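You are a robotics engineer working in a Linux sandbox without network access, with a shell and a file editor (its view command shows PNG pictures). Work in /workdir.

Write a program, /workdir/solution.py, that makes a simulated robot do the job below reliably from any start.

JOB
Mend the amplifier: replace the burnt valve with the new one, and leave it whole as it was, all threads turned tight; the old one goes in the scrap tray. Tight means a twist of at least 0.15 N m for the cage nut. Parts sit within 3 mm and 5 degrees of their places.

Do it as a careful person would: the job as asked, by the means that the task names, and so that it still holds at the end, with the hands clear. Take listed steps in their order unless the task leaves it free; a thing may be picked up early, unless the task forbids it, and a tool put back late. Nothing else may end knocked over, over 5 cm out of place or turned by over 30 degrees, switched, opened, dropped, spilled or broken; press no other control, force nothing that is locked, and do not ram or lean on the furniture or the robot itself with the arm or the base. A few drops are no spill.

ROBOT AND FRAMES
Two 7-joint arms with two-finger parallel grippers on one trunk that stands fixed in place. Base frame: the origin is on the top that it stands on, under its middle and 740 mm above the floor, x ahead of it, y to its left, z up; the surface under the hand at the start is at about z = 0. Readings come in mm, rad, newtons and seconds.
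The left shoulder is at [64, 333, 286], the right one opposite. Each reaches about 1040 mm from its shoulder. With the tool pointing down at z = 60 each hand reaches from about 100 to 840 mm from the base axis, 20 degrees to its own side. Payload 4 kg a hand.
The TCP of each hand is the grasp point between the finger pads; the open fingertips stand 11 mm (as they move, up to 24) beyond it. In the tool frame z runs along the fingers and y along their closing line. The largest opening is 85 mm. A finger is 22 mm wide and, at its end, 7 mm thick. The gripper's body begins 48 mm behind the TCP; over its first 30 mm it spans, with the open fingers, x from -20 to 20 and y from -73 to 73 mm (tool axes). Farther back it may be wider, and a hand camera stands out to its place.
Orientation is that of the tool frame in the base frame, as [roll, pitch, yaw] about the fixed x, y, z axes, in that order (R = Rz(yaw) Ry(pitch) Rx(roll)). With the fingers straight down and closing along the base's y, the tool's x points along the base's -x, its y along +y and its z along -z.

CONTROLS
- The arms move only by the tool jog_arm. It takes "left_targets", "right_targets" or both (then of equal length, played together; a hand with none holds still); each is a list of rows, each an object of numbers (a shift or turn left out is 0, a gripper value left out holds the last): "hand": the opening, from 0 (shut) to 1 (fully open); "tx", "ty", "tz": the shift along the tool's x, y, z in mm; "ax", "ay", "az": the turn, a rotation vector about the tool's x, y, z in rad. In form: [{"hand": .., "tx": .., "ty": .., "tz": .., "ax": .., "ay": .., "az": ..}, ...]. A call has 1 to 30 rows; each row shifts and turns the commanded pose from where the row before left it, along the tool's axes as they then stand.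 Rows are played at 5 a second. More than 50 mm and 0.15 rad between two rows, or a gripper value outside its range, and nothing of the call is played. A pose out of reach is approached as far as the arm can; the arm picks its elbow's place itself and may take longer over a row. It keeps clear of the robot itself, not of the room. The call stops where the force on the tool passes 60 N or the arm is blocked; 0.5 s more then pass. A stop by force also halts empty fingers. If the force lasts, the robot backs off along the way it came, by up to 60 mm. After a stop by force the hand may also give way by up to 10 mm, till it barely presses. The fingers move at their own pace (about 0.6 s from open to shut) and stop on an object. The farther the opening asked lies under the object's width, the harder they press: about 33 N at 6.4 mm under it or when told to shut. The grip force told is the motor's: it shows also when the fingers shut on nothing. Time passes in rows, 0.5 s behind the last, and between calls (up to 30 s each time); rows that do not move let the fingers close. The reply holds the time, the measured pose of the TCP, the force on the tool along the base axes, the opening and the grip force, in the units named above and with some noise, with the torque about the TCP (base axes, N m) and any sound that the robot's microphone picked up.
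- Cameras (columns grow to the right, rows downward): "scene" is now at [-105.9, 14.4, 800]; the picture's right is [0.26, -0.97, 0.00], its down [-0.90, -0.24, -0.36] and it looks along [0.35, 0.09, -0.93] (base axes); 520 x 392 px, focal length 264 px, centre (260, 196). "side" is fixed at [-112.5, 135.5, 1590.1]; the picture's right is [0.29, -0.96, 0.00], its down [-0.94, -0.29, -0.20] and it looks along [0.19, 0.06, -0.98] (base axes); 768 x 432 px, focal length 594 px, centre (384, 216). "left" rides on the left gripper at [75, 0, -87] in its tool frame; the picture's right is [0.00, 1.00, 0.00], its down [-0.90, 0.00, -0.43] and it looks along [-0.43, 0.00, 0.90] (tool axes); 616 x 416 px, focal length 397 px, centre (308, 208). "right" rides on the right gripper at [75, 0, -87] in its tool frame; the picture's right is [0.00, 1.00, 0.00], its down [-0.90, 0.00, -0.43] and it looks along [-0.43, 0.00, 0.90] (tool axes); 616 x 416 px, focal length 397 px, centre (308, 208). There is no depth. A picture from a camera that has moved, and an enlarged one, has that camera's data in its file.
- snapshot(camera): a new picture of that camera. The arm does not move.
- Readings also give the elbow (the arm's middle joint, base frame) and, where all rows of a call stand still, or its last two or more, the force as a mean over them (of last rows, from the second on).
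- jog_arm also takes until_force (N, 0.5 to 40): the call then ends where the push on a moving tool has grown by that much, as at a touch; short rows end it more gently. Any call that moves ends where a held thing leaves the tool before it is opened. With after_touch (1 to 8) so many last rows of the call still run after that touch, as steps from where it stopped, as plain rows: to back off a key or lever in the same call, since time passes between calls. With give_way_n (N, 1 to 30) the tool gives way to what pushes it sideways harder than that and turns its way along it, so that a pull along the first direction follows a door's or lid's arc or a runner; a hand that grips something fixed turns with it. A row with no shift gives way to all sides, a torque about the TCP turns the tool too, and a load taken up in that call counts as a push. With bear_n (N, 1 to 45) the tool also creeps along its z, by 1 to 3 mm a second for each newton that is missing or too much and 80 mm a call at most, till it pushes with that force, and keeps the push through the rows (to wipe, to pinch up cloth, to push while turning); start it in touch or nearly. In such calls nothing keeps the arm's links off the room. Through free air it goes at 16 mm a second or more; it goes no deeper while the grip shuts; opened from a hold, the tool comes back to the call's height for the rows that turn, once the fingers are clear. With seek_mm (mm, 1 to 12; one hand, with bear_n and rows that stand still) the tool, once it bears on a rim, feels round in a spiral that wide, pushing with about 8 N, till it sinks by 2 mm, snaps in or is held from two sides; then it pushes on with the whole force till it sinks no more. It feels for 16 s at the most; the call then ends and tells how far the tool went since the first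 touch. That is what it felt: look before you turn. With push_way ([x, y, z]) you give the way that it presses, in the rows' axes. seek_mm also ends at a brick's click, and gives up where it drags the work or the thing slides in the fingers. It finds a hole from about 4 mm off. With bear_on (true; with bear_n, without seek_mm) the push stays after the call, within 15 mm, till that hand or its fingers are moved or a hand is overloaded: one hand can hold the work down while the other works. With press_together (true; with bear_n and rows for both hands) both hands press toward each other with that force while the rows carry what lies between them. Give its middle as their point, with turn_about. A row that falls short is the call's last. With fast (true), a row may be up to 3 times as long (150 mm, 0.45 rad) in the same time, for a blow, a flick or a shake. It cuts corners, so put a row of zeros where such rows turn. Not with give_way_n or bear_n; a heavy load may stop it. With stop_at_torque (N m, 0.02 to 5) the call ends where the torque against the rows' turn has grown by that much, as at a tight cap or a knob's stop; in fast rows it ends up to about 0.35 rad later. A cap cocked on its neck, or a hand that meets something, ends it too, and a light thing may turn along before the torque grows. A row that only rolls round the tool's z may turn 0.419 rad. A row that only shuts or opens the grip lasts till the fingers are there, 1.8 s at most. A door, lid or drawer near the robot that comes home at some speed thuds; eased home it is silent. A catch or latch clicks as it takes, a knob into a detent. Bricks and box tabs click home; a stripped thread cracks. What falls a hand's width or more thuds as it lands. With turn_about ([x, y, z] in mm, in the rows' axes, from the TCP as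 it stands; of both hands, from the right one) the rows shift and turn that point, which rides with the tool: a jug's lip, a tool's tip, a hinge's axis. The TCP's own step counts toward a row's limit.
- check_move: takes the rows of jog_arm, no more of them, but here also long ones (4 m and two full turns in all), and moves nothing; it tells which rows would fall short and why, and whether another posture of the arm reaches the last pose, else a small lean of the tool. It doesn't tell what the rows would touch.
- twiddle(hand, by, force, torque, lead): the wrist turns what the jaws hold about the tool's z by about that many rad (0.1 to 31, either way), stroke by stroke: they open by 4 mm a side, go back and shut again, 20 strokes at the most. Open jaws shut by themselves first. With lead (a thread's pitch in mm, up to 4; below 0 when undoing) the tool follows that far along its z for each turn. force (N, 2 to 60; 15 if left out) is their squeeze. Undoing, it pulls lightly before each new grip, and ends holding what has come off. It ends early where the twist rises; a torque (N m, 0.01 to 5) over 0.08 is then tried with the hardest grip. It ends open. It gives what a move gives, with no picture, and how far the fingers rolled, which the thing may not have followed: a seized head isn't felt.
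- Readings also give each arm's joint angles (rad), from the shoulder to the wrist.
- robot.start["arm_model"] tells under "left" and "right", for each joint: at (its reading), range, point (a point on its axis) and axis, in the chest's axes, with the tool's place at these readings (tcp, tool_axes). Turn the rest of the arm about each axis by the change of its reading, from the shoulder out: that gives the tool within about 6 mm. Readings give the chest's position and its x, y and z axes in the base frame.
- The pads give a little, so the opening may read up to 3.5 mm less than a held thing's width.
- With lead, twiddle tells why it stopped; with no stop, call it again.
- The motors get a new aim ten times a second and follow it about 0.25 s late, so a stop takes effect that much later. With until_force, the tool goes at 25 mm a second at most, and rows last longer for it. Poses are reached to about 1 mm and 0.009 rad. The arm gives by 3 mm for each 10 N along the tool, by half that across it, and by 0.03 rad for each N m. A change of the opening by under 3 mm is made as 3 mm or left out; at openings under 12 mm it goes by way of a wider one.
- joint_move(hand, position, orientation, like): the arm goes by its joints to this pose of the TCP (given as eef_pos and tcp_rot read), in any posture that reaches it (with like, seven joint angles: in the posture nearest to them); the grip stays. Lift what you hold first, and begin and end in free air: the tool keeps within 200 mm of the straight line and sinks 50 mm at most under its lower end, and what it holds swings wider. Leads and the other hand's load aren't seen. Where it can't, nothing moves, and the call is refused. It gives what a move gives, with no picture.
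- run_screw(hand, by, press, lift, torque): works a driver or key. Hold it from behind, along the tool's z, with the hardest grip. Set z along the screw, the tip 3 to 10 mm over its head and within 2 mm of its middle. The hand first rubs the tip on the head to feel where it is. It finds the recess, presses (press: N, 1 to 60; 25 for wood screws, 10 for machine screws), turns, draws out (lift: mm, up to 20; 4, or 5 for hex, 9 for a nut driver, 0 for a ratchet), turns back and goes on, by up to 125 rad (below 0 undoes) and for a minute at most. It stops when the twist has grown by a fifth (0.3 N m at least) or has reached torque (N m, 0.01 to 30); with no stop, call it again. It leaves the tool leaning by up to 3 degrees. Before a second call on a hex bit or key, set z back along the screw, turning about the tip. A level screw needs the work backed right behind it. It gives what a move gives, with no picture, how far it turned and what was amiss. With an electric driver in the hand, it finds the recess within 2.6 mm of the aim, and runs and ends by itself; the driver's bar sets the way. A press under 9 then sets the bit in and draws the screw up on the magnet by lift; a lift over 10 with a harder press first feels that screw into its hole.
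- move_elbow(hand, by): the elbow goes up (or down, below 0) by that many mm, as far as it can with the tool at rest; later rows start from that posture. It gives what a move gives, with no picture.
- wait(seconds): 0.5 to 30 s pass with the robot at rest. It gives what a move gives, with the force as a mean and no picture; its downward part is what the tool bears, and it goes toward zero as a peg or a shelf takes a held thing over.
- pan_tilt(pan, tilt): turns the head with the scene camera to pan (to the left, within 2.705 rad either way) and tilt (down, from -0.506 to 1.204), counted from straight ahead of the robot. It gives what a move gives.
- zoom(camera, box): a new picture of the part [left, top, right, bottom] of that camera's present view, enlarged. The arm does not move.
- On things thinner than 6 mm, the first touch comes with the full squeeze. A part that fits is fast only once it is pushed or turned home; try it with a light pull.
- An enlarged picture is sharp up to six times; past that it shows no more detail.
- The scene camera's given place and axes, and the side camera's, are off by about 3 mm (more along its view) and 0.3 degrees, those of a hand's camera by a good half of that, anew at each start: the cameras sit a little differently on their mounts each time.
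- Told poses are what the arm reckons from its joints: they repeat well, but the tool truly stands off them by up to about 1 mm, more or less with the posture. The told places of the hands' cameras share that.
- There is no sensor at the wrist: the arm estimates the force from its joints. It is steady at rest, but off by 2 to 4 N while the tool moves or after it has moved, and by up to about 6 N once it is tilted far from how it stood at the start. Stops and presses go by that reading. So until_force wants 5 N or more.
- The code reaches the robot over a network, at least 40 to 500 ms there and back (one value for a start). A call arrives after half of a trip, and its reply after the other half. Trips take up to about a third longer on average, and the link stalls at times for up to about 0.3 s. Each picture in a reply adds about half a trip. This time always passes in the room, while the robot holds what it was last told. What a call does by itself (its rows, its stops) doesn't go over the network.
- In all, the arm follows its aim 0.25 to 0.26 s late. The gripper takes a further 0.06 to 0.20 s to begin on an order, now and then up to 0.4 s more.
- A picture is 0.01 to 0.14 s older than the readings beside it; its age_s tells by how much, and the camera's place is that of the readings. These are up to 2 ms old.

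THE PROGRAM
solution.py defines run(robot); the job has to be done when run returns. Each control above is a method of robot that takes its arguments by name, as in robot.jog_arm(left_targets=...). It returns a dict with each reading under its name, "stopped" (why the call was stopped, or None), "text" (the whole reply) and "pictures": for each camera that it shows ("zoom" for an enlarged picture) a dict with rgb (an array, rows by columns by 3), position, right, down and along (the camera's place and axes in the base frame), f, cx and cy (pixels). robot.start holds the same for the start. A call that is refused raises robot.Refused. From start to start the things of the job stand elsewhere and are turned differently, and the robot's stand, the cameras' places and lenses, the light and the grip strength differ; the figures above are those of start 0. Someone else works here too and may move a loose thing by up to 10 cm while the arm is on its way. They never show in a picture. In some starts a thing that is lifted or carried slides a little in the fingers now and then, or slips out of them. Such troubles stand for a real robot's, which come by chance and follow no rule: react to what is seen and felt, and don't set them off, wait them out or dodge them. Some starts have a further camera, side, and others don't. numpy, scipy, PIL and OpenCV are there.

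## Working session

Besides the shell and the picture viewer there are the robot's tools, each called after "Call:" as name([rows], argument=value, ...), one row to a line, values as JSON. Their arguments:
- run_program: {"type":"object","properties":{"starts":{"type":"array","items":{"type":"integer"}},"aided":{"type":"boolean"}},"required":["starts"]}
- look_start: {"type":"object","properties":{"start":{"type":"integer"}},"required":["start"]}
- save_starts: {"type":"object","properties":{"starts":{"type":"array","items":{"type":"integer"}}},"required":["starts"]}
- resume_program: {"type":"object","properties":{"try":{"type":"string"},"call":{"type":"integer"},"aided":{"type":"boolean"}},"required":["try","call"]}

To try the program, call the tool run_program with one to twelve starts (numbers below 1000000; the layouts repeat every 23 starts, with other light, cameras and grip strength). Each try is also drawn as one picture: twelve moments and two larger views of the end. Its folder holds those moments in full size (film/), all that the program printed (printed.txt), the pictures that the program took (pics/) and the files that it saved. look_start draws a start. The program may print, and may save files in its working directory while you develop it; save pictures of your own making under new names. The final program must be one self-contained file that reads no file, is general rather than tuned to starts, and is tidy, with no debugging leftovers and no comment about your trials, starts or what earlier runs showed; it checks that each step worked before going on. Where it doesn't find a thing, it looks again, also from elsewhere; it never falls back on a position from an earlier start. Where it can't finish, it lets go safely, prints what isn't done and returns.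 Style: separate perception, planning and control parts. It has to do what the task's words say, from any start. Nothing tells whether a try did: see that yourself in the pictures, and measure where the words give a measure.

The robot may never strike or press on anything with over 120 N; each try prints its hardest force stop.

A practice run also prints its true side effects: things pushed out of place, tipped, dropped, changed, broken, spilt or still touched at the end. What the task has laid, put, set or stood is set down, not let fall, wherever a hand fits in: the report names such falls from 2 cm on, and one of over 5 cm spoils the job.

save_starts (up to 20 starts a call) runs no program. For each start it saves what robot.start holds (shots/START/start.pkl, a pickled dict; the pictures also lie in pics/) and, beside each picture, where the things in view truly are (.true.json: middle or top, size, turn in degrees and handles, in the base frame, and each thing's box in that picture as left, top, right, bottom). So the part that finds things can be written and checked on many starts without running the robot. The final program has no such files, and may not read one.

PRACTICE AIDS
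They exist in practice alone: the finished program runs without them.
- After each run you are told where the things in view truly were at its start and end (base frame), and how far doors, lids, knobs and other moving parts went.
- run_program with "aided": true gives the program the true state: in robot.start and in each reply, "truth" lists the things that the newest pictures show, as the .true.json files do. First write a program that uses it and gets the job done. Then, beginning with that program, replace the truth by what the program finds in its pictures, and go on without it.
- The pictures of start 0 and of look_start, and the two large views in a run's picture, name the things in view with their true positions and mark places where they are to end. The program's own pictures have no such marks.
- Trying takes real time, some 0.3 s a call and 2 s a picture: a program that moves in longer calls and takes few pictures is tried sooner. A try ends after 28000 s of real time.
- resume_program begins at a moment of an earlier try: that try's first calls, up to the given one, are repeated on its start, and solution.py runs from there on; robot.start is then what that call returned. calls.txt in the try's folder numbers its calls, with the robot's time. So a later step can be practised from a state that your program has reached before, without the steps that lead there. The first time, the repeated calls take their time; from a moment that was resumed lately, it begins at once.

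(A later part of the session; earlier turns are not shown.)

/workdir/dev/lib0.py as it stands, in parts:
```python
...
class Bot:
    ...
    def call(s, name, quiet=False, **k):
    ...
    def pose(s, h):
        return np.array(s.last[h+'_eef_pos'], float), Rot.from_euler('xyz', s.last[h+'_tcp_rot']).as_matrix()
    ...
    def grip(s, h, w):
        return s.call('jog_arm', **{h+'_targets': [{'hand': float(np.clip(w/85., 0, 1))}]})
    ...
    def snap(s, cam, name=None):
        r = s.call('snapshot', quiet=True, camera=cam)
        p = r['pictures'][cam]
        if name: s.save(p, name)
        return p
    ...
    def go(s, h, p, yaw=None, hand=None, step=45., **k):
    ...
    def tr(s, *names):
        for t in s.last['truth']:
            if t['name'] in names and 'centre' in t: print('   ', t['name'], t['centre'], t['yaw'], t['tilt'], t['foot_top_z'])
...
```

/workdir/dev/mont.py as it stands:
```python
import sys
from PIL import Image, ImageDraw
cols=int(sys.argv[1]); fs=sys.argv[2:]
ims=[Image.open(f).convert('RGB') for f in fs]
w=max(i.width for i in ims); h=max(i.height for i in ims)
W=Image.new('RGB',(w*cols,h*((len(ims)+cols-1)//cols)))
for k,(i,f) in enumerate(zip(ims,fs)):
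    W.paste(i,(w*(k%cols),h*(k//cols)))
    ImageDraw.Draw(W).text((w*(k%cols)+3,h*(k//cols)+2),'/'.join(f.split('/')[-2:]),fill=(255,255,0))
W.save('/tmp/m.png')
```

Call:
resume_program(try="011_start0", call=210, aided=true)

```text
start 0: the program ran to its end; ended at 678 s after 21 calls; force stops 0; side effects: amp valve new is still touched; picture: runs/013_start0/film.png
truly, at the start (base frame, mm): amplifier chassis middle [186.0, 109.0, 94.0], turned -88.0 degrees; valve cage middle [143.0, 107.0, 128.0], turned -88.0 degrees; new valve middle [175.0, -76.0, 55.0], turned -180.0 degrees; cage nut middle [139.0, 203.0, 184.0], turned -88.0 degrees; cage nut middle [146.0, 11.0, 184.0], turned -88.0 degrees; scrap tray top [30.0, -151.0, 2.0], turned -95.0 degrees
truly, at the end (base frame, mm): amplifier chassis middle [186.0, 109.0, 94.0], turned -88.0 degrees; valve clamp middle [340.0, -129.0, 11.0], turned -88.0 degrees; valve cage middle [440.0, -129.0, 73.0], turned -88.0 degrees; good valve middle [142.0, 135.0, 102.0], turned -88.0 degrees; new valve middle [144.0, 79.0, 106.0], turned -110.0 degrees; clamp cap middle [460.0, -329.0, 9.0], turned -150.0 degrees; clamp cap middle [400.0, -300.0, 9.0], turned -150.0 degrees; cage nut middle [307.0, -364.0, 12.0], turned -55.0 degrees; cage nut middle [330.0, -281.0, 8.0], turned 92.0 degrees; burnt valve middle [34.0, -150.0, 19.0], turned -102.0 degrees; scrap tray top [30.0, -151.0, 2.0], turned -95.0 degrees; valve stand middle [175.0, -106.0, 11.0], turned -90.0 degrees; scrap tray middle [30.0, -151.0, 18.0], turned -95.0 degrees; amplifier leaflet middle [426.0, 497.0, 133.0], turned -105.0 degrees
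t p=[320.0, 259.5, 420.7] r=[3.14, 0.0, -1.217] F=[-0.5, -0.5, -1.3] M=[-0.04, 0.06, -0.09] w=85.1 g=0.1 mF=None stopped None [] []
[7] jog_arm t=659.2 right p=[299.3, 0.2, 400.0] r=[-3.138, 0.002, 1.567] F=[-0.3, -0.9, 0.6] M=[0.02, 0.18, 0.26] w=29.5 g=33.2 mF=None stopped None [] []
[8] jog_arm t=661.9 right p=[144.5, 79.4, 290.3] r=[3.138, 0.0, 2.007] F=[-1.3, -1.6, -0.5] M=[0.13, 0.05, 0.12] w=29.5 g=33.0 mF=None stopped None [] []
[9] jog_arm t=663.3 right p=[144.2, 78.5, 159.1] r=[3.136, -0.002, 2.009] F=[-0.7, -0.4, -0.1] M=[0.04, -0.09, 0.07] w=29.5 g=32.8 mF=None stopped None [] []
[10] jog_arm t=664.3 right p=[144.1, 78.8, 148.6] r=[-3.136, -0.003, 2.007] F=[-0.4, -0.3, 0.0] M=[-0.04, -0.01, 0.07] w=29.5 g=32.7 mF=None stopped None [] []
    new valve [144.0, 78.0, 121.0] -110.0 1 [75.0, 166.0]
[12] jog_arm t=668.5 right p=[143.7, 79.8, 139.0] r=[-3.14, -0.006, 2.009] F=[-0.6, 1.3, 1.6] M=[0.12, 0.15, 0.17] w=29.5 g=32.3 mF=None stopped stopped in row 14 (right hand): the force on the tool changed by as much as was asked; the commanded pose now lies on the row's line, as far along as the tool got [] []
    new valve [144.0, 79.0, 111.0] -110.0 1 [66.0, 156.0]
[13] jog_arm t=669.6 right p=[143.6, 79.9, 139.1] r=[-3.14, -0.004, 2.009] F=[-0.9, 1.9, 2.8] M=[0.18, 0.17, 0.16] w=29.5 g=32.9 mF=None stopped None [] []
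[14] jog_arm t=670.8 right p=[143.6, 79.9, 138.7] r=[-3.14, -0.002, 2.009] F=[-1.0, 1.0, 6.7] M=[0.08, 0.17, 0.15] w=29.5 g=32.9 mF=None stopped None [] []
[15] jog_arm t=671.9 right p=[143.7, 80.1, 138.3] r=[-3.14, -0.002, 2.009] F=[-0.8, 0.5, 8.3] M=[0.06, 0.19, 0.15] w=29.5 g=33.0 mF=None stopped None [] []
[16] jog_arm t=672.9 right p=[143.7, 80.1, 136.2] r=[-3.138, -0.002, 2.009] F=[-1.2, 0.3, 7.9] M=[0.17, 0.18, 0.19] w=29.5 g=32.5 mF=None stopped None [] []
[17] jog_arm t=674.0 right p=[143.7, 80.1, 136.1] r=[-3.138, -0.002, 2.009] F=[-1.3, -0.1, 9.4] M=[0.14, 0.18, 0.18] w=29.5 g=32.5 mF=None stopped None [] []
[18] jog_arm t=675.1 right p=[143.9, 80.2, 135.2] r=[-3.138, 0.0, 2.009] F=[-1.5, -1.0, 13.3] M=[0.05, 0.2, 0.18] w=29.5 g=33.1 mF=None stopped None [] []
[19] jog_arm t=676.1 right p=[143.9, 80.2, 134.8] r=[-3.138, 0.0, 2.009] F=[-1.8, -1.9, 15.6] M=[0.03, 0.19, 0.17] w=29.5 g=32.4 mF=None stopped None [] []
[20] jog_arm t=677.2 right p=[143.9, 80.2, 134.5] r=[-3.138, 0.002, 2.008] F=[-1.8, -2.2, 17.8] M=[-0.04, 0.23, 0.18] w=29.5 g=32.9 mF=None stopped None [] []
    new valve [144.0, 79.0, 106.0] -110.0 0 [61.0, 151.0]
```

```bash
cd /workdir/runs/013_start0;  python3 ../../dev/mont.py 2 u0.png u1.png u2.png u3.png; cd ../../dev; cat > e9.py <<'EOF'
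def run(robot):
    b = Bot(robot)
    h='right'
    b.call('wait', seconds=0.5)
    for i in range(14):
        r=b.call('jog_arm', right_targets=[{'tz':1.5}])
        b.tr('new valve')
        if r['right_ft_force'][2]>42: break
    b.snap(h,'u3'); b.tr('new valve','amplifier chassis')
EOF
cat lib0.py e9.py > ../solution.py
```

```text
(no output)
```

View /tmp/m.png

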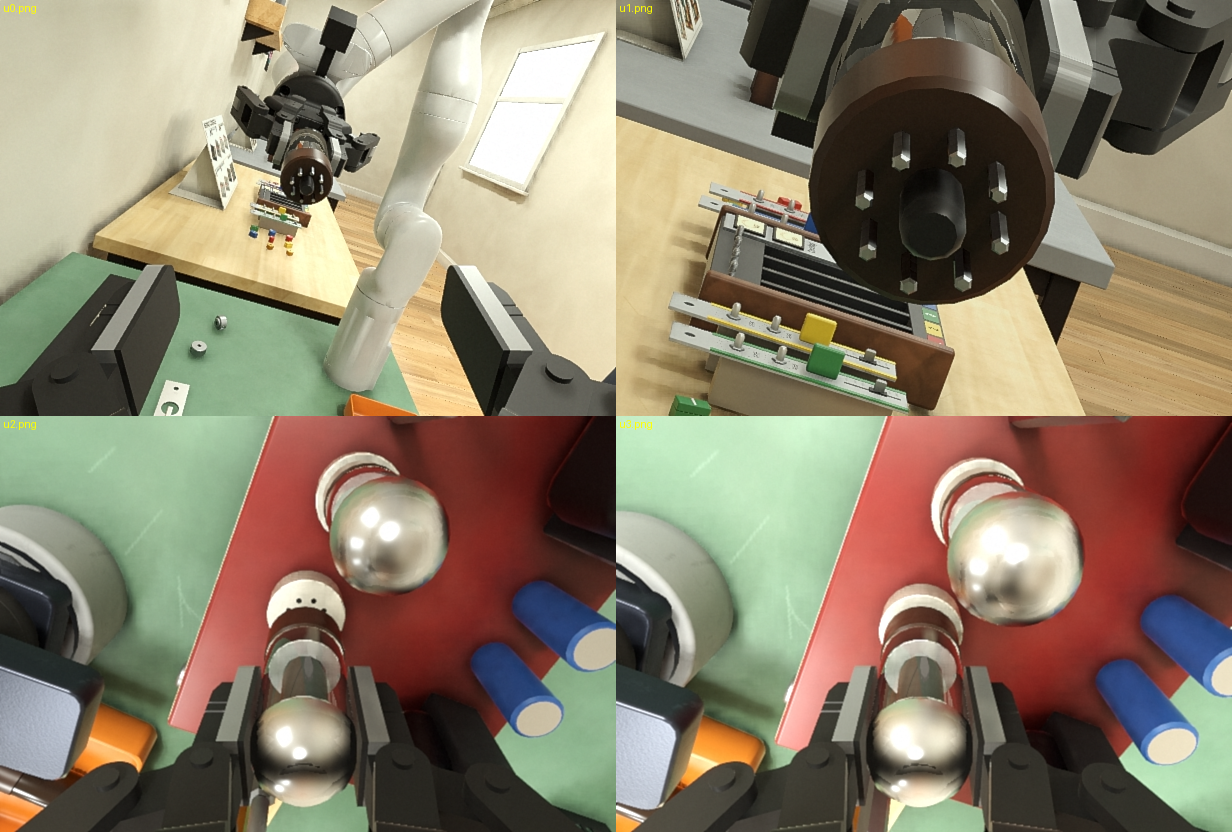

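Call:
resume_program(try="013_start0", call=231, aided=true)

```text
start 0: the program ran to its end; ended at 695 s after 16 calls; force stops 0; side effects: amp valve new is still touched; picture: runs/014_start0/film.png
truly, at the start (base frame, mm): amplifier chassis middle [186.0, 109.0, 94.0], turned -88.0 degrees; valve cage middle [143.0, 107.0, 128.0], turned -88.0 degrees; new valve middle [175.0, -76.0, 55.0], turned -180.0 degrees; cage nut middle [139.0, 203.0, 184.0], turned -88.0 degrees; cage nut middle [146.0, 11.0, 184.0], turned -88.0 degrees; scrap tray top [30.0, -151.0, 2.0], turned -95.0 degrees
truly, at the end (base frame, mm): amplifier chassis middle [186.0, 109.0, 94.0], turned -88.0 degrees; valve clamp middle [340.0, -129.0, 11.0], turned -88.0 degrees; valve cage middle [440.0, -129.0, 73.0], turned -88.0 degrees; good valve middle [142.0, 135.0, 102.0], turned -88.0 degrees; new valve middle [144.0, 79.0, 102.0], turned -111.0 degrees; clamp cap middle [460.0, -329.0, 9.0], turned -150.0 degrees; clamp cap middle [400.0, -300.0, 9.0], turned -150.0 degrees; cage nut middle [307.0, -364.0, 12.0], turned -55.0 degrees; cage nut middle [330.0, -281.0, 8.0], turned 92.0 degrees; burnt valve middle [34.0, -150.0, 19.0], turned -102.0 degrees; scrap tray top [30.0, -151.0, 2.0], turned -95.0 degrees; valve stand middle [175.0, -106.0, 11.0], turned -90.0 degrees; scrap tray middle [30.0, -151.0, 18.0], turned -95.0 degrees; amplifier leaflet middle [426.0, 497.0, 133.0], turned -105.0 degrees
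 0 [57.0, 147.0]
[5] jog_arm t=683.2 right p=[143.5, 80.3, 130.0] r=[3.142, 0.002, 2.009] F=[-3.3, -2.9, 20.4] M=[-0.06, 0.15, 0.16] w=29.5 g=33.1 mF=None stopped None [] []
    new valve [144.0, 79.0, 102.0] -111.0 0 [57.0, 147.0]
[6] jog_arm t=684.3 right p=[143.5, 80.2, 130.0] r=[-3.142, 0.001, 2.011] F=[-3.6, -1.9, 22.1] M=[-0.1, 0.17, 0.15] w=29.5 g=32.8 mF=None stopped None [] []
    new valve [144.0, 79.0, 102.0] -110.0 0 [57.0, 147.0]
[7] jog_arm t=685.4 right p=[143.4, 80.2, 129.9] r=[3.14, 0.001, 2.011] F=[-3.7, -3.0, 26.5] M=[-0.13, 0.16, 0.15] w=29.5 g=33.3 mF=None stopped None [] []
    new valve [144.0, 79.0, 102.0] -110.0 0 [57.0, 147.0]
[8] jog_arm t=686.5 right p=[143.3, 80.2, 129.9] r=[3.14, 0.001, 2.011] F=[-4.0, -3.6, 28.6] M=[-0.16, 0.13, 0.17] w=29.5 g=32.9 mF=None stopped None [] []
    new valve [144.0, 79.0, 102.0] -110.0 0 [57.0, 147.0]
[9] jog_arm t=687.5 right p=[143.3, 80.2, 129.9] r=[3.14, 0.001, 2.011] F=[-4.1, -4.9, 32.7] M=[-0.17, 0.12, 0.17] w=29.5 g=32.7 mF=None stopped None [] []
    new valve [144.0, 79.0, 102.0] -110.0 0 [57.0, 147.0]
[10] jog_arm t=688.5 right p=[143.3, 80.2, 129.9] r=[3.14, 0.001, 2.011] F=[-4.1, -5.5, 35.0] M=[-0.2, 0.16, 0.17] w=29.5 g=32.8 mF=None stopped None [] []
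    new valve [144.0, 79.0, 102.0] -110.0 0 [57.0, 147.0]
[11] jog_arm t=689.7 right p=[143.3, 80.2, 129.8] r=[3.14, 0.0, 2.012] F=[-4.0, -6.9, 39.3] M=[-0.18, 0.23, 0.2] w=29.5 g=32.4 mF=None stopped None [] []
    new valve [144.0, 79.0, 102.0] -110.0 0 [57.0, 147.0]
[12] jog_arm t=690.7 right p=[143.3, 80.2, 129.3] r=[3.14, -0.001, 2.014] F=[-3.7, -7.7, 40.4] M=[-0.16, 0.3, 0.27] w=29.5 g=32.6 mF=None stopped None [] []
    new valve [144.0, 79.0, 102.0] -111.0 0 [57.0, 147.0]
[13] jog_arm t=691.7 right p=[143.1, 80.7, 125.6] r=[3.14, -0.003, 2.014] F=[-3.5, -5.8, 35.8] M=[-0.18, 0.23, 0.28] w=29.5 g=32.7 mF=None stopped None [] []
    new valve [144.0, 79.0, 102.0] -111.0 0 [57.0, 147.0]
[14] jog_arm t=692.8 right p=[143.1, 80.7, 125.6] r=[3.14, -0.002, 2.013] F=[-3.2, -7.7, 40.1] M=[-0.15, 0.33, 0.25] w=29.5 g=32.9 mF=None stopped None [] []
    new valve [144.0, 79.0, 102.0] -111.0 0 [57.0, 147.0]
[15] jog_arm t=693.9 right p=[143.0, 80.7, 124.9] r=[3.14, -0.002, 2.014] F=[-3.3, -7.5, 40.6] M=[-0.24, 0.28, 0.29] w=29.5 g=33.1 mF=None stopped None [] []
    new valve [144.0, 79.0, 102.0] -111.0 0 [57.0, 147.0]
    amplifier chassis [186.0, 109.0, 94.0] -88.0 0 [0.0, 188.0]
    new valve [144.0, 79.0, 102.0] -111.0 0 [57.0, 147.0]
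```

```bash
cd /workdir/dev; head -8 ../runs/014_start0/printed.txt | cut -c1-200; cat > e10.py <<'EOF'
def run(robot):
    b = Bot(robot)
    h='right'
    b.call('wait', seconds=0.5)
    b.call('jog_arm', right_targets=[{'tz':-4}]*3)
    b.grip(h,45)
    b.go(h,[144,79,240],115)
    b.go(h,[340,-129,240],92, hand=25/85)
    b.go(h,[340,-129,60],92)
    b.go(h,[340,-129,30],92,step=10)
    b.grip(h,0)
    b.go(h,[340,-129,240],92)
    b.go(h,[143,107,240],92)
    b.snap(h,'w0')
    b.go(h,[143,107,195],92)
    b.snap(h,'w1'); b.tr('valve clamp')
    b.go(h,[143,107,165],92,step=1,until_force=5)
    b.snap(h,'w2'); b.tr('valve clamp')
    b.grip(h,25)
    b.go(h,[143,107,240],92)
    for src,dst in (([400,-300],[141,171]),([460,-329],[145,43])):
        b.go(h,src+[240],30,hand=35/85)
        b.go(h,src+[50],30)
        b.go(h,src+[26],30,step=10)
        b.grip(h,0)
        b.go(h,src+[240],30)
        b.go(h,dst+[240],92)
        b.go(h,dst+[192],92)
        b.snap(h,'w3'); b.tr('clamp cap')
        b.go(h,dst+[165],92,step=1,until_force=5)
        b.tr('clamp cap')
        for i in range(12):
            r=b.call('jog_arm', right_targets=[{'tz':2}])
            if r['right_ft_force'][2]>35 or 'click' in r['text']: break
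        b.snap(h,'w4'); b.tr('clamp cap')
        b.call('jog_arm', right_targets=[{'tz':-4}])
        b.grip(h,30)
        b.go(h,dst+[240],92)
    b.go(h,[440,-129,260],92,hand=30/85)
    b.go(h,[440,-129,150],92,step=20)
    b.grip(h,0)
    b.go(h,[440,-129,360],92,step=20)
    b.go(h,[143,107,360],92,step=30)
    b.snap(h,'w5');  b.tr('valve cage')
    b.go(h,[143,107,225],92,step=15)
    b.snap(h,'w6');  b.tr('valve cage')
    b.go(h,[143,107,195],92,step=1,until_force=6)
    b.snap(h,'w7');  b.tr('valve cage')
    b.grip(h,30)
    b.go(h,[143,107,260],92)
    b.go(h,[330,-281,260],30,hand=45/85)
    b.go(h,[330,-281,50],30)
    b.go(h,[330,-281,26],30,step=10)
    b.grip(h,0)
    b.go(h,[330,-281,260],30)
    b.go(h,[146,11,260],92)
    b.go(h,[146,11,222],92)
    b.snap(h,'w8');  b.tr('cage nut','valve cage')
    b.go(h,[146,11,200],92,step=1,until_force=5)
    b.snap(h,'w9');  b.tr('cage nut')
EOF
cat lib0.py e10.py > ../solution.py
```

```text
[1] wait t=679.0 right p=[143.8, 80.5, 134.4] r=[-3.138, 0.002, 2.009] F=[-1.9, -2.0, 17.9] M=[-0.08, 0.22, 0.18] w=29.5 g=33.0 mF=[-1.85, -2.21, 17.85] stopped None [] []
[2] jog_arm t=680.1 right p=[143.8, 80.3, 133.9] r=[-3.14, -0.002, 2.011] F=[-2.2, -1.5, 19.2] M=[0.0, 0.25, 0.19] w=29.5 g=33.0 mF=None stopped None [] []
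    new valve [144.0, 79.0, 106.0] -110.0 0 [61.0, 151.0]
[3] jog_arm t=681.1 right p=[143.7, 80.2, 130.0] r=[-3.138, 0.0, 2.009] F=[-2.5, -1.1, 14.2] M=[0.04, 0.25, 0.16] w=29.5 g=33.0 mF=None stopped None ['heard: snap'] []
    new valve [144.0, 79.0, 102.0] -110.0 0 [57.0, 147.0]
[4] jog_arm t=682.2 right p=[143.6, 80.2, 130.0] r=[-3.14, 0.002, 2.009] F=[-2.8, -1.8, 16.2] M=[0.0, 0.18, 0.16] w=29.5 g=33.0 mF=None stopped None [] []
    new valve [144.0, 79.0, 102.0] -110.0 0 [57.0, 147.0]
[5] jog_arm t=683.2 right p=[143.5, 80.3, 130.0] r=[3.142, 0.002, 2.009] F=[-3.3, -2.9, 20.4] M=[-0.06, 0.15, 0.16] w=29.5 g=33.1 mF=None stopped None [] []
```

Call:
resume_program(try="014_start0", call=237, aided=true)

```text
start 0: the program ran to its end; ended at 845 s after 87 calls; force stops 0; side effects: amp nut1 is still touched; picture: runs/015_start0/film.png
truly, at the start (base frame, mm): amplifier chassis middle [186.0, 109.0, 94.0], turned -88.0 degrees; valve cage middle [143.0, 107.0, 128.0], turned -88.0 degrees; new valve middle [175.0, -76.0, 55.0], turned -180.0 degrees; cage nut middle [139.0, 203.0, 184.0], turned -88.0 degrees; cage nut middle [146.0, 11.0, 184.0], turned -88.0 degrees; scrap tray top [30.0, -151.0, 2.0], turned -95.0 degrees
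truly, at the end (base frame, mm): amplifier chassis middle [186.0, 109.0, 94.0], turned -88.0 degrees; valve clamp middle [143.0, 107.0, 154.0], turned -88.0 degrees; valve cage middle [142.0, 107.0, 128.0], turned -88.0 degrees; good valve middle [142.0, 135.0, 102.0], turned -88.0 degrees; new valve middle [144.0, 79.0, 102.0], turned -110.0 degrees; cage nut middle [307.0, -364.0, 12.0], turned -55.0 degrees; cage nut middle [146.0, 11.0, 190.0], turned 156.0 degrees; burnt valve middle [34.0, -150.0, 19.0], turned -102.0 degrees; scrap tray top [30.0, -151.0, 2.0], turned -95.0 degrees; valve stand middle [175.0, -106.0, 11.0], turned -90.0 degrees; scrap tray middle [30.0, -151.0, 18.0], turned -95.0 degrees; amplifier leaflet middle [426.0, 497.0, 133.0], turned -105.0 degrees
e stopped None [] []
    valve cage [145.0, 107.0, 148.0] -88.0 0 [75.0, 220.0]
[74] jog_arm t=820.7 right p=[142.2, 105.9, 204.5] r=[3.14, 0.004, 1.602] F=[-0.6, -1.8, -2.3] M=[0.35, 0.06, 0.01] w=8.8 g=32.4 mF=None stopped stopped in row 24 (right hand): the force on the tool changed by as much as was asked; the commanded pose now lies on the row's line, as far along as the tool got [] []
    valve cage [142.0, 107.0, 128.0] -88.0 0 [55.0, 200.0]
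[76] jog_arm t=822.9 right p=[142.2, 106.1, 204.6] r=[3.14, 0.002, 1.602] F=[-0.5, -1.0, -0.1] M=[0.22, 0.07, -0.01] w=30.4 g=0.1 mF=[-0.51, -1.12, -0.89] stopped None [] []
[77] jog_arm t=824.3 right p=[144.1, 107.3, 259.7] r=[-3.14, -0.005, 1.611] F=[-0.5, 0.2, -0.1] M=[-0.12, 0.1, 0.03] w=30.4 g=0.1 mF=None stopped None [] []
[78] jog_arm t=828.0 right p=[328.6, -280.4, 260.8] r=[3.14, -0.002, 0.522] F=[-1.1, 0.3, 0.7] M=[-0.04, -0.05, 0.22] w=45.2 g=0.1 mF=None stopped None [] []
[79] jog_arm t=829.9 right p=[328.9, -281.5, 49.8] r=[-3.14, 0.002, 0.524] F=[-0.9, -0.3, 0.4] M=[-0.13, 0.03, 0.08] w=45.2 g=0.0 mF=None stopped None [] []
[80] jog_arm t=832.2 right p=[330.2, -282.0, 26.2] r=[-3.14, 0.002, 0.522] F=[-1.3, 0.0, 0.9] M=[-0.2, 0.09, 0.19] w=45.2 g=0.0 mF=None stopped None [] []
[81] jog_arm t=833.6 right p=[330.1, -282.0, 26.0] r=[-3.14, 0.003, 0.522] F=[-1.4, -0.1, 1.1] M=[-0.19, 0.06, 0.19] w=24.8 g=32.6 mF=[-1.22, -0.01, 1.1] stopped None [] []
[82] jog_arm t=835.7 right p=[328.8, -280.4, 260.3] r=[3.141, -0.002, 0.521] F=[0.0, -0.6, -0.2] M=[0.01, 0.08, 0.12] w=24.8 g=32.6 mF=None stopped None [] []
[83] jog_arm t=838.4 right p=[144.8, 10.9, 259.2] r=[-3.138, 0.002, 1.613] F=[-0.5, -1.5, 0.0] M=[0.18, 0.01, 0.14] w=24.8 g=32.5 mF=None stopped None [] []
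[84] jog_arm t=839.4 right p=[146.3, 9.8, 221.6] r=[3.135, -0.002, 1.602] F=[0.4, -1.5, 0.6] M=[0.01, 0.16, 0.28] w=24.8 g=32.8 mF=None stopped None [] []
    valve cage [142.0, 107.0, 128.0] -88.0 0 [55.0, 200.0]
    cage nut [307.0, -364.0, 12.0] -55.0 90 [-4.0, 27.0]
    cage nut [146.0, 10.0, 203.0] 154.0 1 [196.0, 211.0]
[86] jog_arm t=844.2 right p=[146.0, 11.0, 208.2] r=[3.136, 0.002, 1.602] F=[-0.5, -1.3, 2.0] M=[-0.03, 0.09, 0.24] w=24.5 g=32.2 mF=None stopped stopped in row 16 (right hand): the force on the tool changed by as much as was asked; the commanded pose now lies on the row's line, as far along as the tool got [] []
    cage nut [307.0, -364.0, 12.0] -55.0 90 [-4.0, 27.0]
    cage nut [146.0, 11.0, 190.0] 156.0 0 [182.0, 197.0]
```

```bash
cd /workdir; cat runs/015_start0/printed.txt | sed -E 's/stopped in row ([0-9]+).*tool got/ROW \1/; s/mF=None stopped None//' | cut -c1-170 | sed -n '10,88p'; cd runs/015_start0;  python3 ../../dev/mont.py 3 w0.png w1.png w2.png w3.png w4.png w5.png w6.png w8.png w9.png
```

```text
[10] jog_arm t=704.2 right p=[141.7, 106.5, 240.0] r=[3.135, 0.002, 1.609] F=[0.2, -0.3, 0.2] M=[-0.01, 0.11, 0.05] w=6.8 g=32.8  [] []
[12] jog_arm t=706.1 right p=[143.3, 106.7, 194.5] r=[-3.14, 0.0, 1.609] F=[-0.5, 0.0, 0.4] M=[-0.07, 0.12, 0.22] w=6.8 g=32.6  [] []
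    valve clamp [143.0, 107.0, 175.0] -88.0 0 [164.0, 187.0]
[14] jog_arm t=712.8 right p=[143.2, 107.1, 173.2] r=[-3.14, -0.002, 1.602] F=[-0.3, -1.0, 1.0] M=[0.02, 0.11, 0.13] w=6.8 g=32.6 mF=None stopped ROW 26 [] []
    valve clamp [143.0, 107.0, 154.0] -88.0 0 [143.0, 165.0]
[16] jog_arm t=714.8 right p=[143.2, 107.1, 173.2] r=[-3.14, -0.002, 1.602] F=[-0.3, -0.9, 0.7] M=[-0.04, 0.12, 0.12] w=24.8 g=0.0 mF=[-0.29, -0.94, 0.78] stopped None []
[17] jog_arm t=716.2 right p=[143.4, 106.2, 240.2] r=[-3.14, -0.002, 1.602] F=[-0.4, 0.0, 1.6] M=[-0.11, 0.06, 0.13] w=24.8 g=0.0  [] []
[18] jog_arm t=720.1 right p=[401.3, -297.4, 239.4] r=[3.141, -0.005, 0.529] F=[-1.0, -0.3, 0.7] M=[-0.04, -0.09, 0.1] w=34.7 g=0.0  [] []
[19] jog_arm t=722.8 right p=[399.8, -300.4, 50.3] r=[-3.138, 0.007, 0.522] F=[-1.0, -1.3, 0.8] M=[0.25, 0.05, 0.19] w=34.7 g=0.1  [] []
[20] jog_arm t=724.3 right p=[399.4, -300.2, 25.8] r=[-3.14, -0.002, 0.522] F=[-0.6, -1.3, 0.7] M=[0.18, -0.04, 0.26] w=34.7 g=0.0  [] []
[21] jog_arm t=725.7 right p=[399.5, -300.3, 25.9] r=[-3.14, -0.002, 0.522] F=[-0.4, -1.3, 0.7] M=[0.18, -0.04, 0.28] w=16.0 g=33.1 mF=[-0.49, -1.23, 0.73] stopped None [
[22] jog_arm t=728.4 right p=[399.1, -299.0, 238.9] r=[-3.14, -0.002, 0.522] F=[0.3, -0.2, 0.0] M=[0.01, 0.26, 0.03] w=16.0 g=32.8  [] []
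[23] jog_arm t=732.4 right p=[139.9, 169.7, 238.4] r=[3.138, 0.005, 1.609] F=[-0.2, -1.2, 0.5] M=[0.05, 0.14, 0.09] w=16.0 g=32.5  [] []
[24] jog_arm t=733.6 right p=[141.4, 170.9, 192.2] r=[-3.141, -0.002, 1.609] F=[-1.4, -1.1, 1.2] M=[0.01, -0.02, 0.16] w=16.0 g=33.0  [] []
    clamp cap [460.0, -329.0, 9.0] -150.0 0 [0.0, 18.0]
    clamp cap [141.0, 171.0, 175.0] -88.0 0 [166.0, 184.0]
[26] jog_arm t=739.5 right p=[140.9, 170.9, 173.7] r=[-3.14, 0.0, 1.601] F=[-1.5, -1.6, 1.9] M=[0.11, 0.04, 0.31] w=16.0 g=33.0 mF=None stopped ROW 22 [] []
    clamp cap [460.0, -329.0, 9.0] -150.0 0 [0.0, 18.0]
    clamp cap [141.0, 171.0, 157.0] -88.0 0 [148.0, 166.0]
[27] jog_arm t=740.6 right p=[140.9, 170.9, 173.7] r=[-3.14, 0.0, 1.602] F=[-2.5, -3.1, 5.3] M=[0.1, 0.05, 0.32] w=16.0 g=32.4  [] []
[28] jog_arm t=741.6 right p=[140.8, 171.0, 173.6] r=[-3.14, -0.002, 1.602] F=[-2.5, -4.0, 8.6] M=[0.04, 0.08, 0.3] w=16.0 g=33.1  [] []
[29] jog_arm t=742.7 right p=[140.7, 171.1, 173.6] r=[-3.14, -0.002, 1.602] F=[-2.5, -5.5, 12.5] M=[0.03, 0.1, 0.3] w=16.0 g=32.8  [] []
[30] jog_arm t=743.8 right p=[140.7, 171.1, 173.5] r=[-3.142, -0.002, 1.602] F=[-2.6, -6.7, 15.9] M=[0.01, 0.09, 0.32] w=16.0 g=32.1  [] []
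[31] jog_arm t=744.8 right p=[140.7, 171.1, 173.5] r=[-3.142, -0.003, 1.602] F=[-2.6, -7.7, 19.4] M=[-0.03, 0.11, 0.31] w=16.0 g=32.7  [] []
[32] jog_arm t=745.9 right p=[140.6, 171.1, 173.4] r=[-3.142, -0.003, 1.602] F=[-2.7, -9.0, 23.0] M=[-0.05, 0.11, 0.32] w=16.0 g=32.9  [] []
[33] jog_arm t=746.9 right p=[140.4, 170.6, 172.2] r=[3.14, -0.003, 1.602] F=[-2.8, -9.4, 24.3] M=[-0.08, 0.1, 0.3] w=16.0 g=32.7  ['heard: snap'] []
[34] jog_arm t=748.0 right p=[140.4, 170.7, 171.9] r=[3.14, -0.005, 1.602] F=[-2.8, -9.8, 27.7] M=[-0.07, 0.09, 0.3] w=16.0 g=32.9  [] []
[35] jog_arm t=749.0 right p=[140.4, 170.7, 171.6] r=[3.139, -0.007, 1.602] F=[-2.7, -10.3, 29.2] M=[-0.05, 0.09, 0.31] w=16.0 g=32.8  [] []
[36] jog_arm t=750.0 right p=[140.2, 171.5, 170.3] r=[3.14, -0.005, 1.602] F=[-2.7, -10.8, 31.1] M=[-0.07, 0.13, 0.3] w=16.0 g=32.8  [] []
[37] jog_arm t=751.1 right p=[140.2, 171.4, 170.2] r=[3.14, -0.007, 1.602] F=[-3.0, -10.7, 34.5] M=[-0.12, 0.13, 0.28] w=16.0 g=32.6  [] []
[38] jog_arm t=752.2 right p=[140.2, 171.4, 170.2] r=[3.14, -0.007, 1.602] F=[-3.0, -11.9, 38.4] M=[-0.15, 0.15, 0.28] w=16.0 g=31.9  [] []
    clamp cap [460.0, -329.0, 9.0] -150.0 0 [0.0, 18.0]
    clamp cap [141.0, 171.0, 155.0] -88.0 0 [146.0, 164.0]
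[40] jog_arm t=754.1 right p=[140.2, 171.4, 170.1] r=[3.14, -0.007, 1.602] F=[-2.8, -9.8, 30.9] M=[-0.04, 0.14, 0.28] w=16.0 g=32.3  [] []
[41] jog_arm t=756.3 right p=[140.7, 170.9, 171.4] r=[3.14, -0.007, 1.602] F=[-0.5, -1.7, 0.5] M=[0.24, 0.02, 0.17] w=30.4 g=0.0 mF=[-0.53, -1.81, 0.72] stopped None ['he
[42] jog_arm t=758.4 right p=[141.3, 171.9, 221.4] r=[-3.136, 0.003, 1.602] F=[-0.3, -1.5, 1.5] M=[0.11, 0.08, 0.04] w=30.4 g=0.0  [] []
[43] jog_arm t=762.8 right p=[461.6, -327.2, 243.6] r=[3.138, -0.004, 0.531] F=[-0.1, -0.1, 1.1] M=[-0.22, 0.15, 0.13] w=35.6 g=0.0  [] []
[44] jog_arm t=764.6 right p=[459.3, -329.2, 49.6] r=[3.14, 0.004, 0.522] F=[0.5, -0.4, 1.8] M=[-0.02, 0.16, 0.19] w=35.6 g=0.0  [] []
[45] jog_arm t=766.9 right p=[460.1, -329.7, 26.1] r=[3.138, 0.002, 0.522] F=[-0.2, -0.5, 1.3] M=[0.08, 0.1, 0.32] w=35.6 g=0.1  [] []
[46] jog_arm t=768.4 right p=[460.2, -329.9, 26.0] r=[-3.14, 0.002, 0.524] F=[0.4, -1.0, 0.9] M=[0.14, 0.11, 0.39] w=16.0 g=33.1 mF=[0.18, -0.64, 1.07] stopped None [] []
[47] jog_arm t=770.4 right p=[458.9, -329.7, 240.0] r=[-3.14, 0.002, 0.524] F=[-0.9, -0.4, 0.5] M=[-0.02, 0.09, 0.17] w=16.0 g=32.8  [] []
[48] jog_arm t=774.2 right p=[147.1, 44.2, 239.1] r=[3.138, -0.004, 1.603] F=[-0.4, -0.8, 0.4] M=[0.08, 0.04, 0.07] w=16.0 g=32.9  [] []
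[49] jog_arm t=776.3 right p=[144.6, 43.3, 191.6] r=[3.14, 0.003, 1.608] F=[0.0, 0.0, 0.4] M=[-0.06, 0.2, 0.18] w=16.0 g=32.9  [] []
    clamp cap [145.0, 43.0, 174.0] -88.0 0 [165.0, 184.0]
    clamp cap [141.0, 171.0, 157.0] -88.0 0 [148.0, 166.0]
[51] jog_arm t=781.7 right p=[145.1, 42.8, 173.6] r=[3.14, 0.002, 1.608] F=[-0.6, -0.9, 1.5] M=[0.13, 0.18, 0.08] w=16.0 g=33.0 mF=None stopped ROW 20 [] []
    clamp cap [145.0, 43.0, 157.0] -88.0 0 [148.0, 166.0]
    clamp cap [141.0, 171.0, 157.0] -88.0 0 [148.0, 166.0]
[52] jog_arm t=782.8 right p=[145.2, 43.1, 173.6] r=[3.14, 0.002, 1.608] F=[-0.8, -1.5, 5.8] M=[0.07, 0.19, 0.07] w=16.0 g=32.9  [] []
[53] jog_arm t=783.8 right p=[144.6, 43.4, 173.6] r=[3.136, 0.0, 1.608] F=[0.5, -2.5, 10.3] M=[0.06, 0.19, 0.08] w=16.0 g=33.1  [] []
[54] jog_arm t=784.9 right p=[144.7, 43.4, 173.6] r=[3.138, 0.002, 1.608] F=[-1.1, -4.6, 14.8] M=[0.04, 0.22, 0.07] w=16.0 g=33.2  [] []
[55] jog_arm t=785.9 right p=[144.6, 43.4, 173.5] r=[3.136, 0.0, 1.608] F=[0.2, -5.6, 19.6] M=[0.02, 0.19, 0.07] w=16.0 g=32.9  [] []
[56] jog_arm t=787.0 right p=[144.7, 43.4, 173.4] r=[3.136, 0.0, 1.608] F=[-1.4, -7.3, 24.3] M=[-0.03, 0.25, 0.08] w=16.0 g=32.7  [] []
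[57] jog_arm t=788.1 right p=[144.6, 43.5, 173.2] r=[3.135, 0.0, 1.608] F=[-0.3, -8.0, 28.2] M=[-0.03, 0.18, 0.06] w=16.0 g=32.9  [] []
[58] jog_arm t=789.2 right p=[144.7, 43.9, 171.2] r=[3.135, -0.003, 1.608] F=[-0.8, -5.9, 26.5] M=[0.05, 0.16, 0.07] w=16.0 g=32.6  [] []
[59] jog_arm t=790.3 right p=[144.8, 43.5, 170.0] r=[3.137, -0.003, 1.607] F=[-0.7, -7.5, 28.2] M=[0.06, 0.19, 0.07] w=16.0 g=33.4  ['heard: snap'] []
[60] jog_arm t=791.4 right p=[144.7, 43.5, 169.9] r=[3.135, -0.003, 1.608] F=[-0.9, -8.0, 32.4] M=[0.02, 0.16, 0.06] w=16.0 g=32.8  [] []
[61] jog_arm t=792.4 right p=[144.7, 43.5, 169.9] r=[3.135, -0.003, 1.608] F=[-1.0, -9.3, 37.1] M=[0.01, 0.18, 0.07] w=16.0 g=32.8  [] []
    clamp cap [145.0, 43.0, 155.0] -88.0 0 [146.0, 164.0]
    clamp cap [141.0, 171.0, 157.0] -88.0 0 [148.0, 166.0]
[63] jog_arm t=794.1 right p=[144.8, 43.5, 169.9] r=[3.135, -0.003, 1.608] F=[-0.9, -7.5, 30.3] M=[0.08, 0.14, 0.06] w=16.0 g=32.7  [] []
[64] jog_arm t=795.9 right p=[144.6, 43.6, 169.8] r=[3.135, -0.003, 1.608] F=[-1.3, -1.0, 1.1] M=[0.11, -0.04, -0.01] w=30.4 g=0.1 mF=[-1.49, -1.07, 2.08] stopped None ['
[65] jog_arm t=797.1 right p=[144.7, 41.9, 228.5] r=[-3.135, -0.002, 1.609] F=[1.0, -0.7, 1.5] M=[0.11, 0.2, 0.04] w=30.4 g=0.1  [] []
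[66] jog_arm t=800.4 right p=[439.1, -129.3, 260.5] r=[-3.138, 0.005, 1.602] F=[-0.1, -0.8, 0.4] M=[0.04, 0.11, 0.12] w=30.4 g=0.1  [] []
[67] jog_arm t=803.1 right p=[441.3, -129.7, 149.8] r=[3.14, 0.003, 1.602] F=[-0.5, -0.6, 0.7] M=[-0.02, 0.07, 0.18] w=30.4 g=0.0  [] []
[68] jog_arm t=804.6 right p=[441.0, -129.6, 149.6] r=[3.14, 0.005, 1.602] F=[-1.5, -0.8, 0.5] M=[0.15, 0.06, 0.21] w=8.8 g=32.9 mF=[-1.09, -0.47, 0.69] stopped None [] [
[69] jog_arm t=807.8 right p=[439.5, -130.4, 360.2] r=[-3.141, -0.004, 1.611] F=[-0.2, -1.4, -3.3] M=[0.16, 0.05, 0.12] w=8.8 g=33.2  [] []
[70] jog_arm t=811.2 right p=[142.5, 107.9, 359.7] r=[-3.141, -0.004, 1.609] F=[-0.1, -0.9, -2.6] M=[-0.02, 0.09, 0.16] w=8.8 g=32.7  [] []
    valve cage [143.0, 109.0, 283.0] -88.0 1 [209.0, 356.0]
[72] jog_arm t=814.5 right p=[144.7, 106.7, 224.3] r=[3.14, 0.005, 1.601] F=[-0.5, -0.7, -2.9] M=[0.14, 0.1, 0.12] w=8.8 g=32.8  [] []
    valve cage [145.0, 107.0, 148.0] -88.0 0 [75.0, 220.0]
[74] jog_arm t=820.7 right p=[142.2, 105.9, 204.5] r=[3.14, 0.004, 1.602] F=[-0.6, -1.8, -2.3] M=[0.35, 0.06, 0.01] w=8.8 g=32.4 mF=None stopped ROW 24 [] []
    valve cage [142.0, 107.0, 128.0] -88.0 0 [55.0, 200.0]
[76] jog_arm t=822.9 right p=[142.2, 106.1, 204.6] r=[3.14, 0.002, 1.602] F=[-0.5, -1.0, -0.1] M=[0.22, 0.07, -0.01] w=30.4 g=0.1 mF=[-0.51, -1.12, -0.89] stopped None []
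[77] jog_arm t=824.3 right p=[144.1, 107.3, 259.7] r=[-3.14, -0.005, 1.611] F=[-0.5, 0.2, -0.1] M=[-0.12, 0.1, 0.03] w=30.4 g=0.1  [] []
[78] jog_arm t=828.0 right p=[328.6, -280.4, 260.8] r=[3.14, -0.002, 0.522] F=[-1.1, 0.3, 0.7] M=[-0.04, -0.05, 0.22] w=45.2 g=0.1  [] []
[79] jog_arm t=829.9 right p=[328.9, -281.5, 49.8] r=[-3.14, 0.002, 0.524] F=[-0.9, -0.3, 0.4] M=[-0.13, 0.03, 0.08] w=45.2 g=0.0  [] []
[80] jog_arm t=832.2 right p=[330.2, -282.0, 26.2] r=[-3.14, 0.002, 0.522] F=[-1.3, 0.0, 0.9] M=[-0.2, 0.09, 0.19] w=45.2 g=0.0  [] []
[81] jog_arm t=833.6 right p=[330.1, -282.0, 26.0] r=[-3.14, 0.003, 0.522] F=[-1.4, -0.1, 1.1] M=[-0.19, 0.06, 0.19] w=24.8 g=32.6 mF=[-1.22, -0.01, 1.1] stopped None [] 
```

View /tmp/m.png

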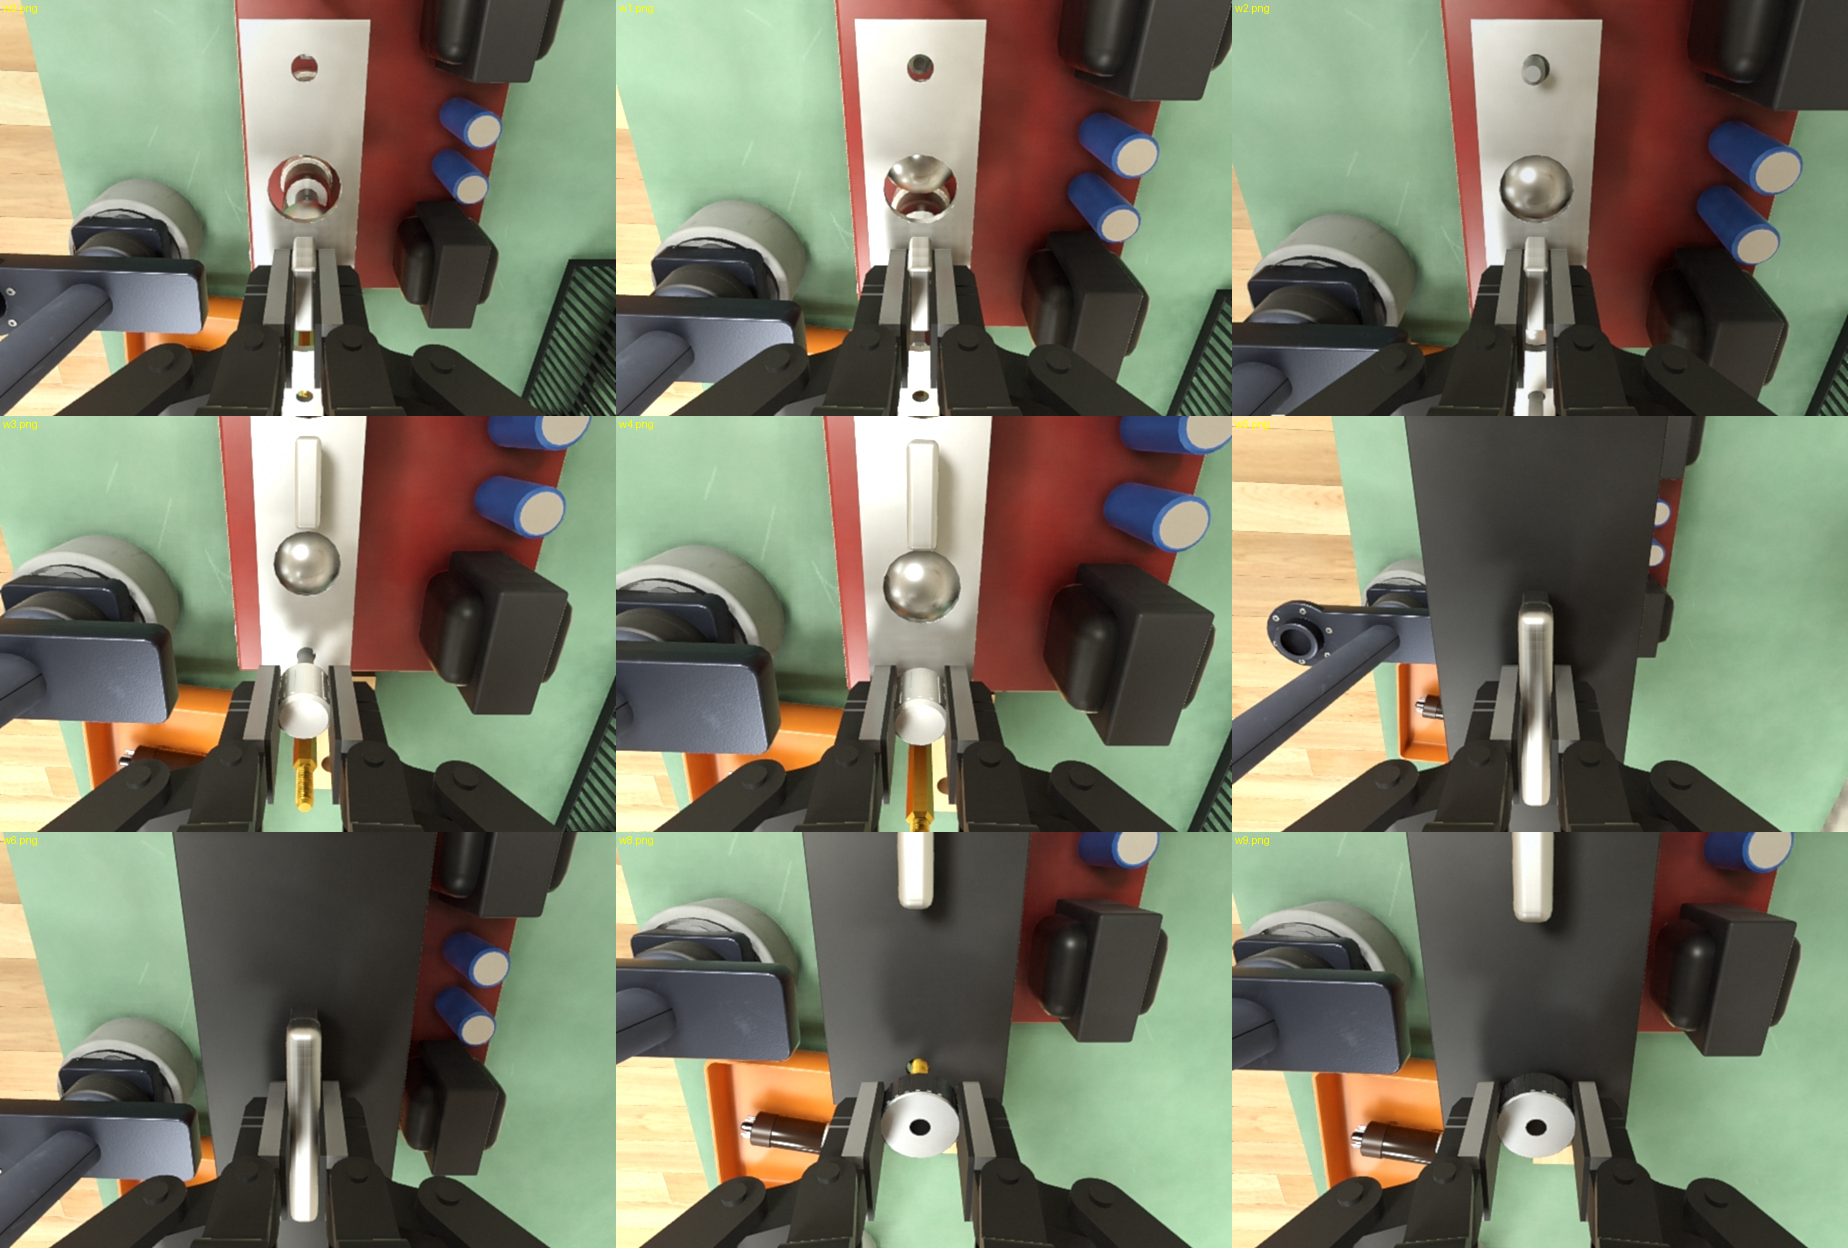

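```bash
cd /workdir; grep -n heard runs/015_start0/printed.txt | cut -c1-220;  grep -n "reach" runs/015_start0/printed.txt | cut -c1-350; tail -3 runs/015_start0/calls.txt; cd dev; cat > e11.py <<'EOF'
def run(robot):
    b = Bot(robot)
    h='right'
    b.call('wait', seconds=0.5)
    b.grip(h,34)
    b.snap(h,'x0');  b.tr('cage nut')
    p,_=b.pose(h)
    b.go(h,[146,11,208],92+120)
    print(b.last['right_joint angles'])
    n=11
    for i in range(8):
        r=b.call('jog_arm', right_targets=[{'hand':20/85},{'tz':0.8}]+[{'az':0.419}]*n, stop_at_torque=0.25)
        print(b.last['right_joint angles'],b.last['right_elbow']); b.tr('cage nut')
        if r['stopped']: break
        b.call('jog_arm', right_targets=[{'hand':34/85}]+[{'az':-0.419}]*n)
    b.call('wait', seconds=0.5)
    b.snap(h,'x1');  b.tr('cage nut','amplifier chassis')
    b.grip(h,34)
    b.call('wait', seconds=0.5)
    r=b.call('twiddle', hand=h, by=3, lead=1.0, torque=0.25)
    print(r['text'])
    b.snap(h,'x2');  b.tr('cage nut','amplifier chassis')
EOF
cat lib0.py e11.py > ../solution.py
```

```text
35:[33] jog_arm t=746.9 right p=[140.4, 170.6, 172.2] r=[3.14, -0.003, 1.602] F=[-2.8, -9.4, 24.3] M=[-0.08, 0.1, 0.3] w=16.0 g=32.7 mF=None stopped None ['heard: snap'] []
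44:[41] jog_arm t=756.3 right p=[140.7, 170.9, 171.4] r=[3.14, -0.007, 1.602] F=[-0.5, -1.7, 0.5] M=[0.24, 0.02, 0.17] w=30.4 g=0.0 mF=[-0.53, -1.81, 0.72] stopped None ['heard: pop'] []
65:[59] jog_arm t=790.3 right p=[144.8, 43.5, 170.0] r=[3.137, -0.003, 1.607] F=[-0.7, -7.5, 28.2] M=[0.06, 0.19, 0.07] w=16.0 g=33.4 mF=None stopped None ['heard: snap'] []
71:[64] jog_arm t=795.9 right p=[144.6, 43.6, 169.8] r=[3.135, -0.003, 1.608] F=[-1.3, -1.0, 1.1] M=[0.11, -0.04, -0.01] w=30.4 g=0.1 mF=[-1.49, -1.07, 2.08] stopped None ['heard: pop'] []
322 839.8 s snapshot
323 844.2 s jog_arm
324 844.5 s snapshot
```

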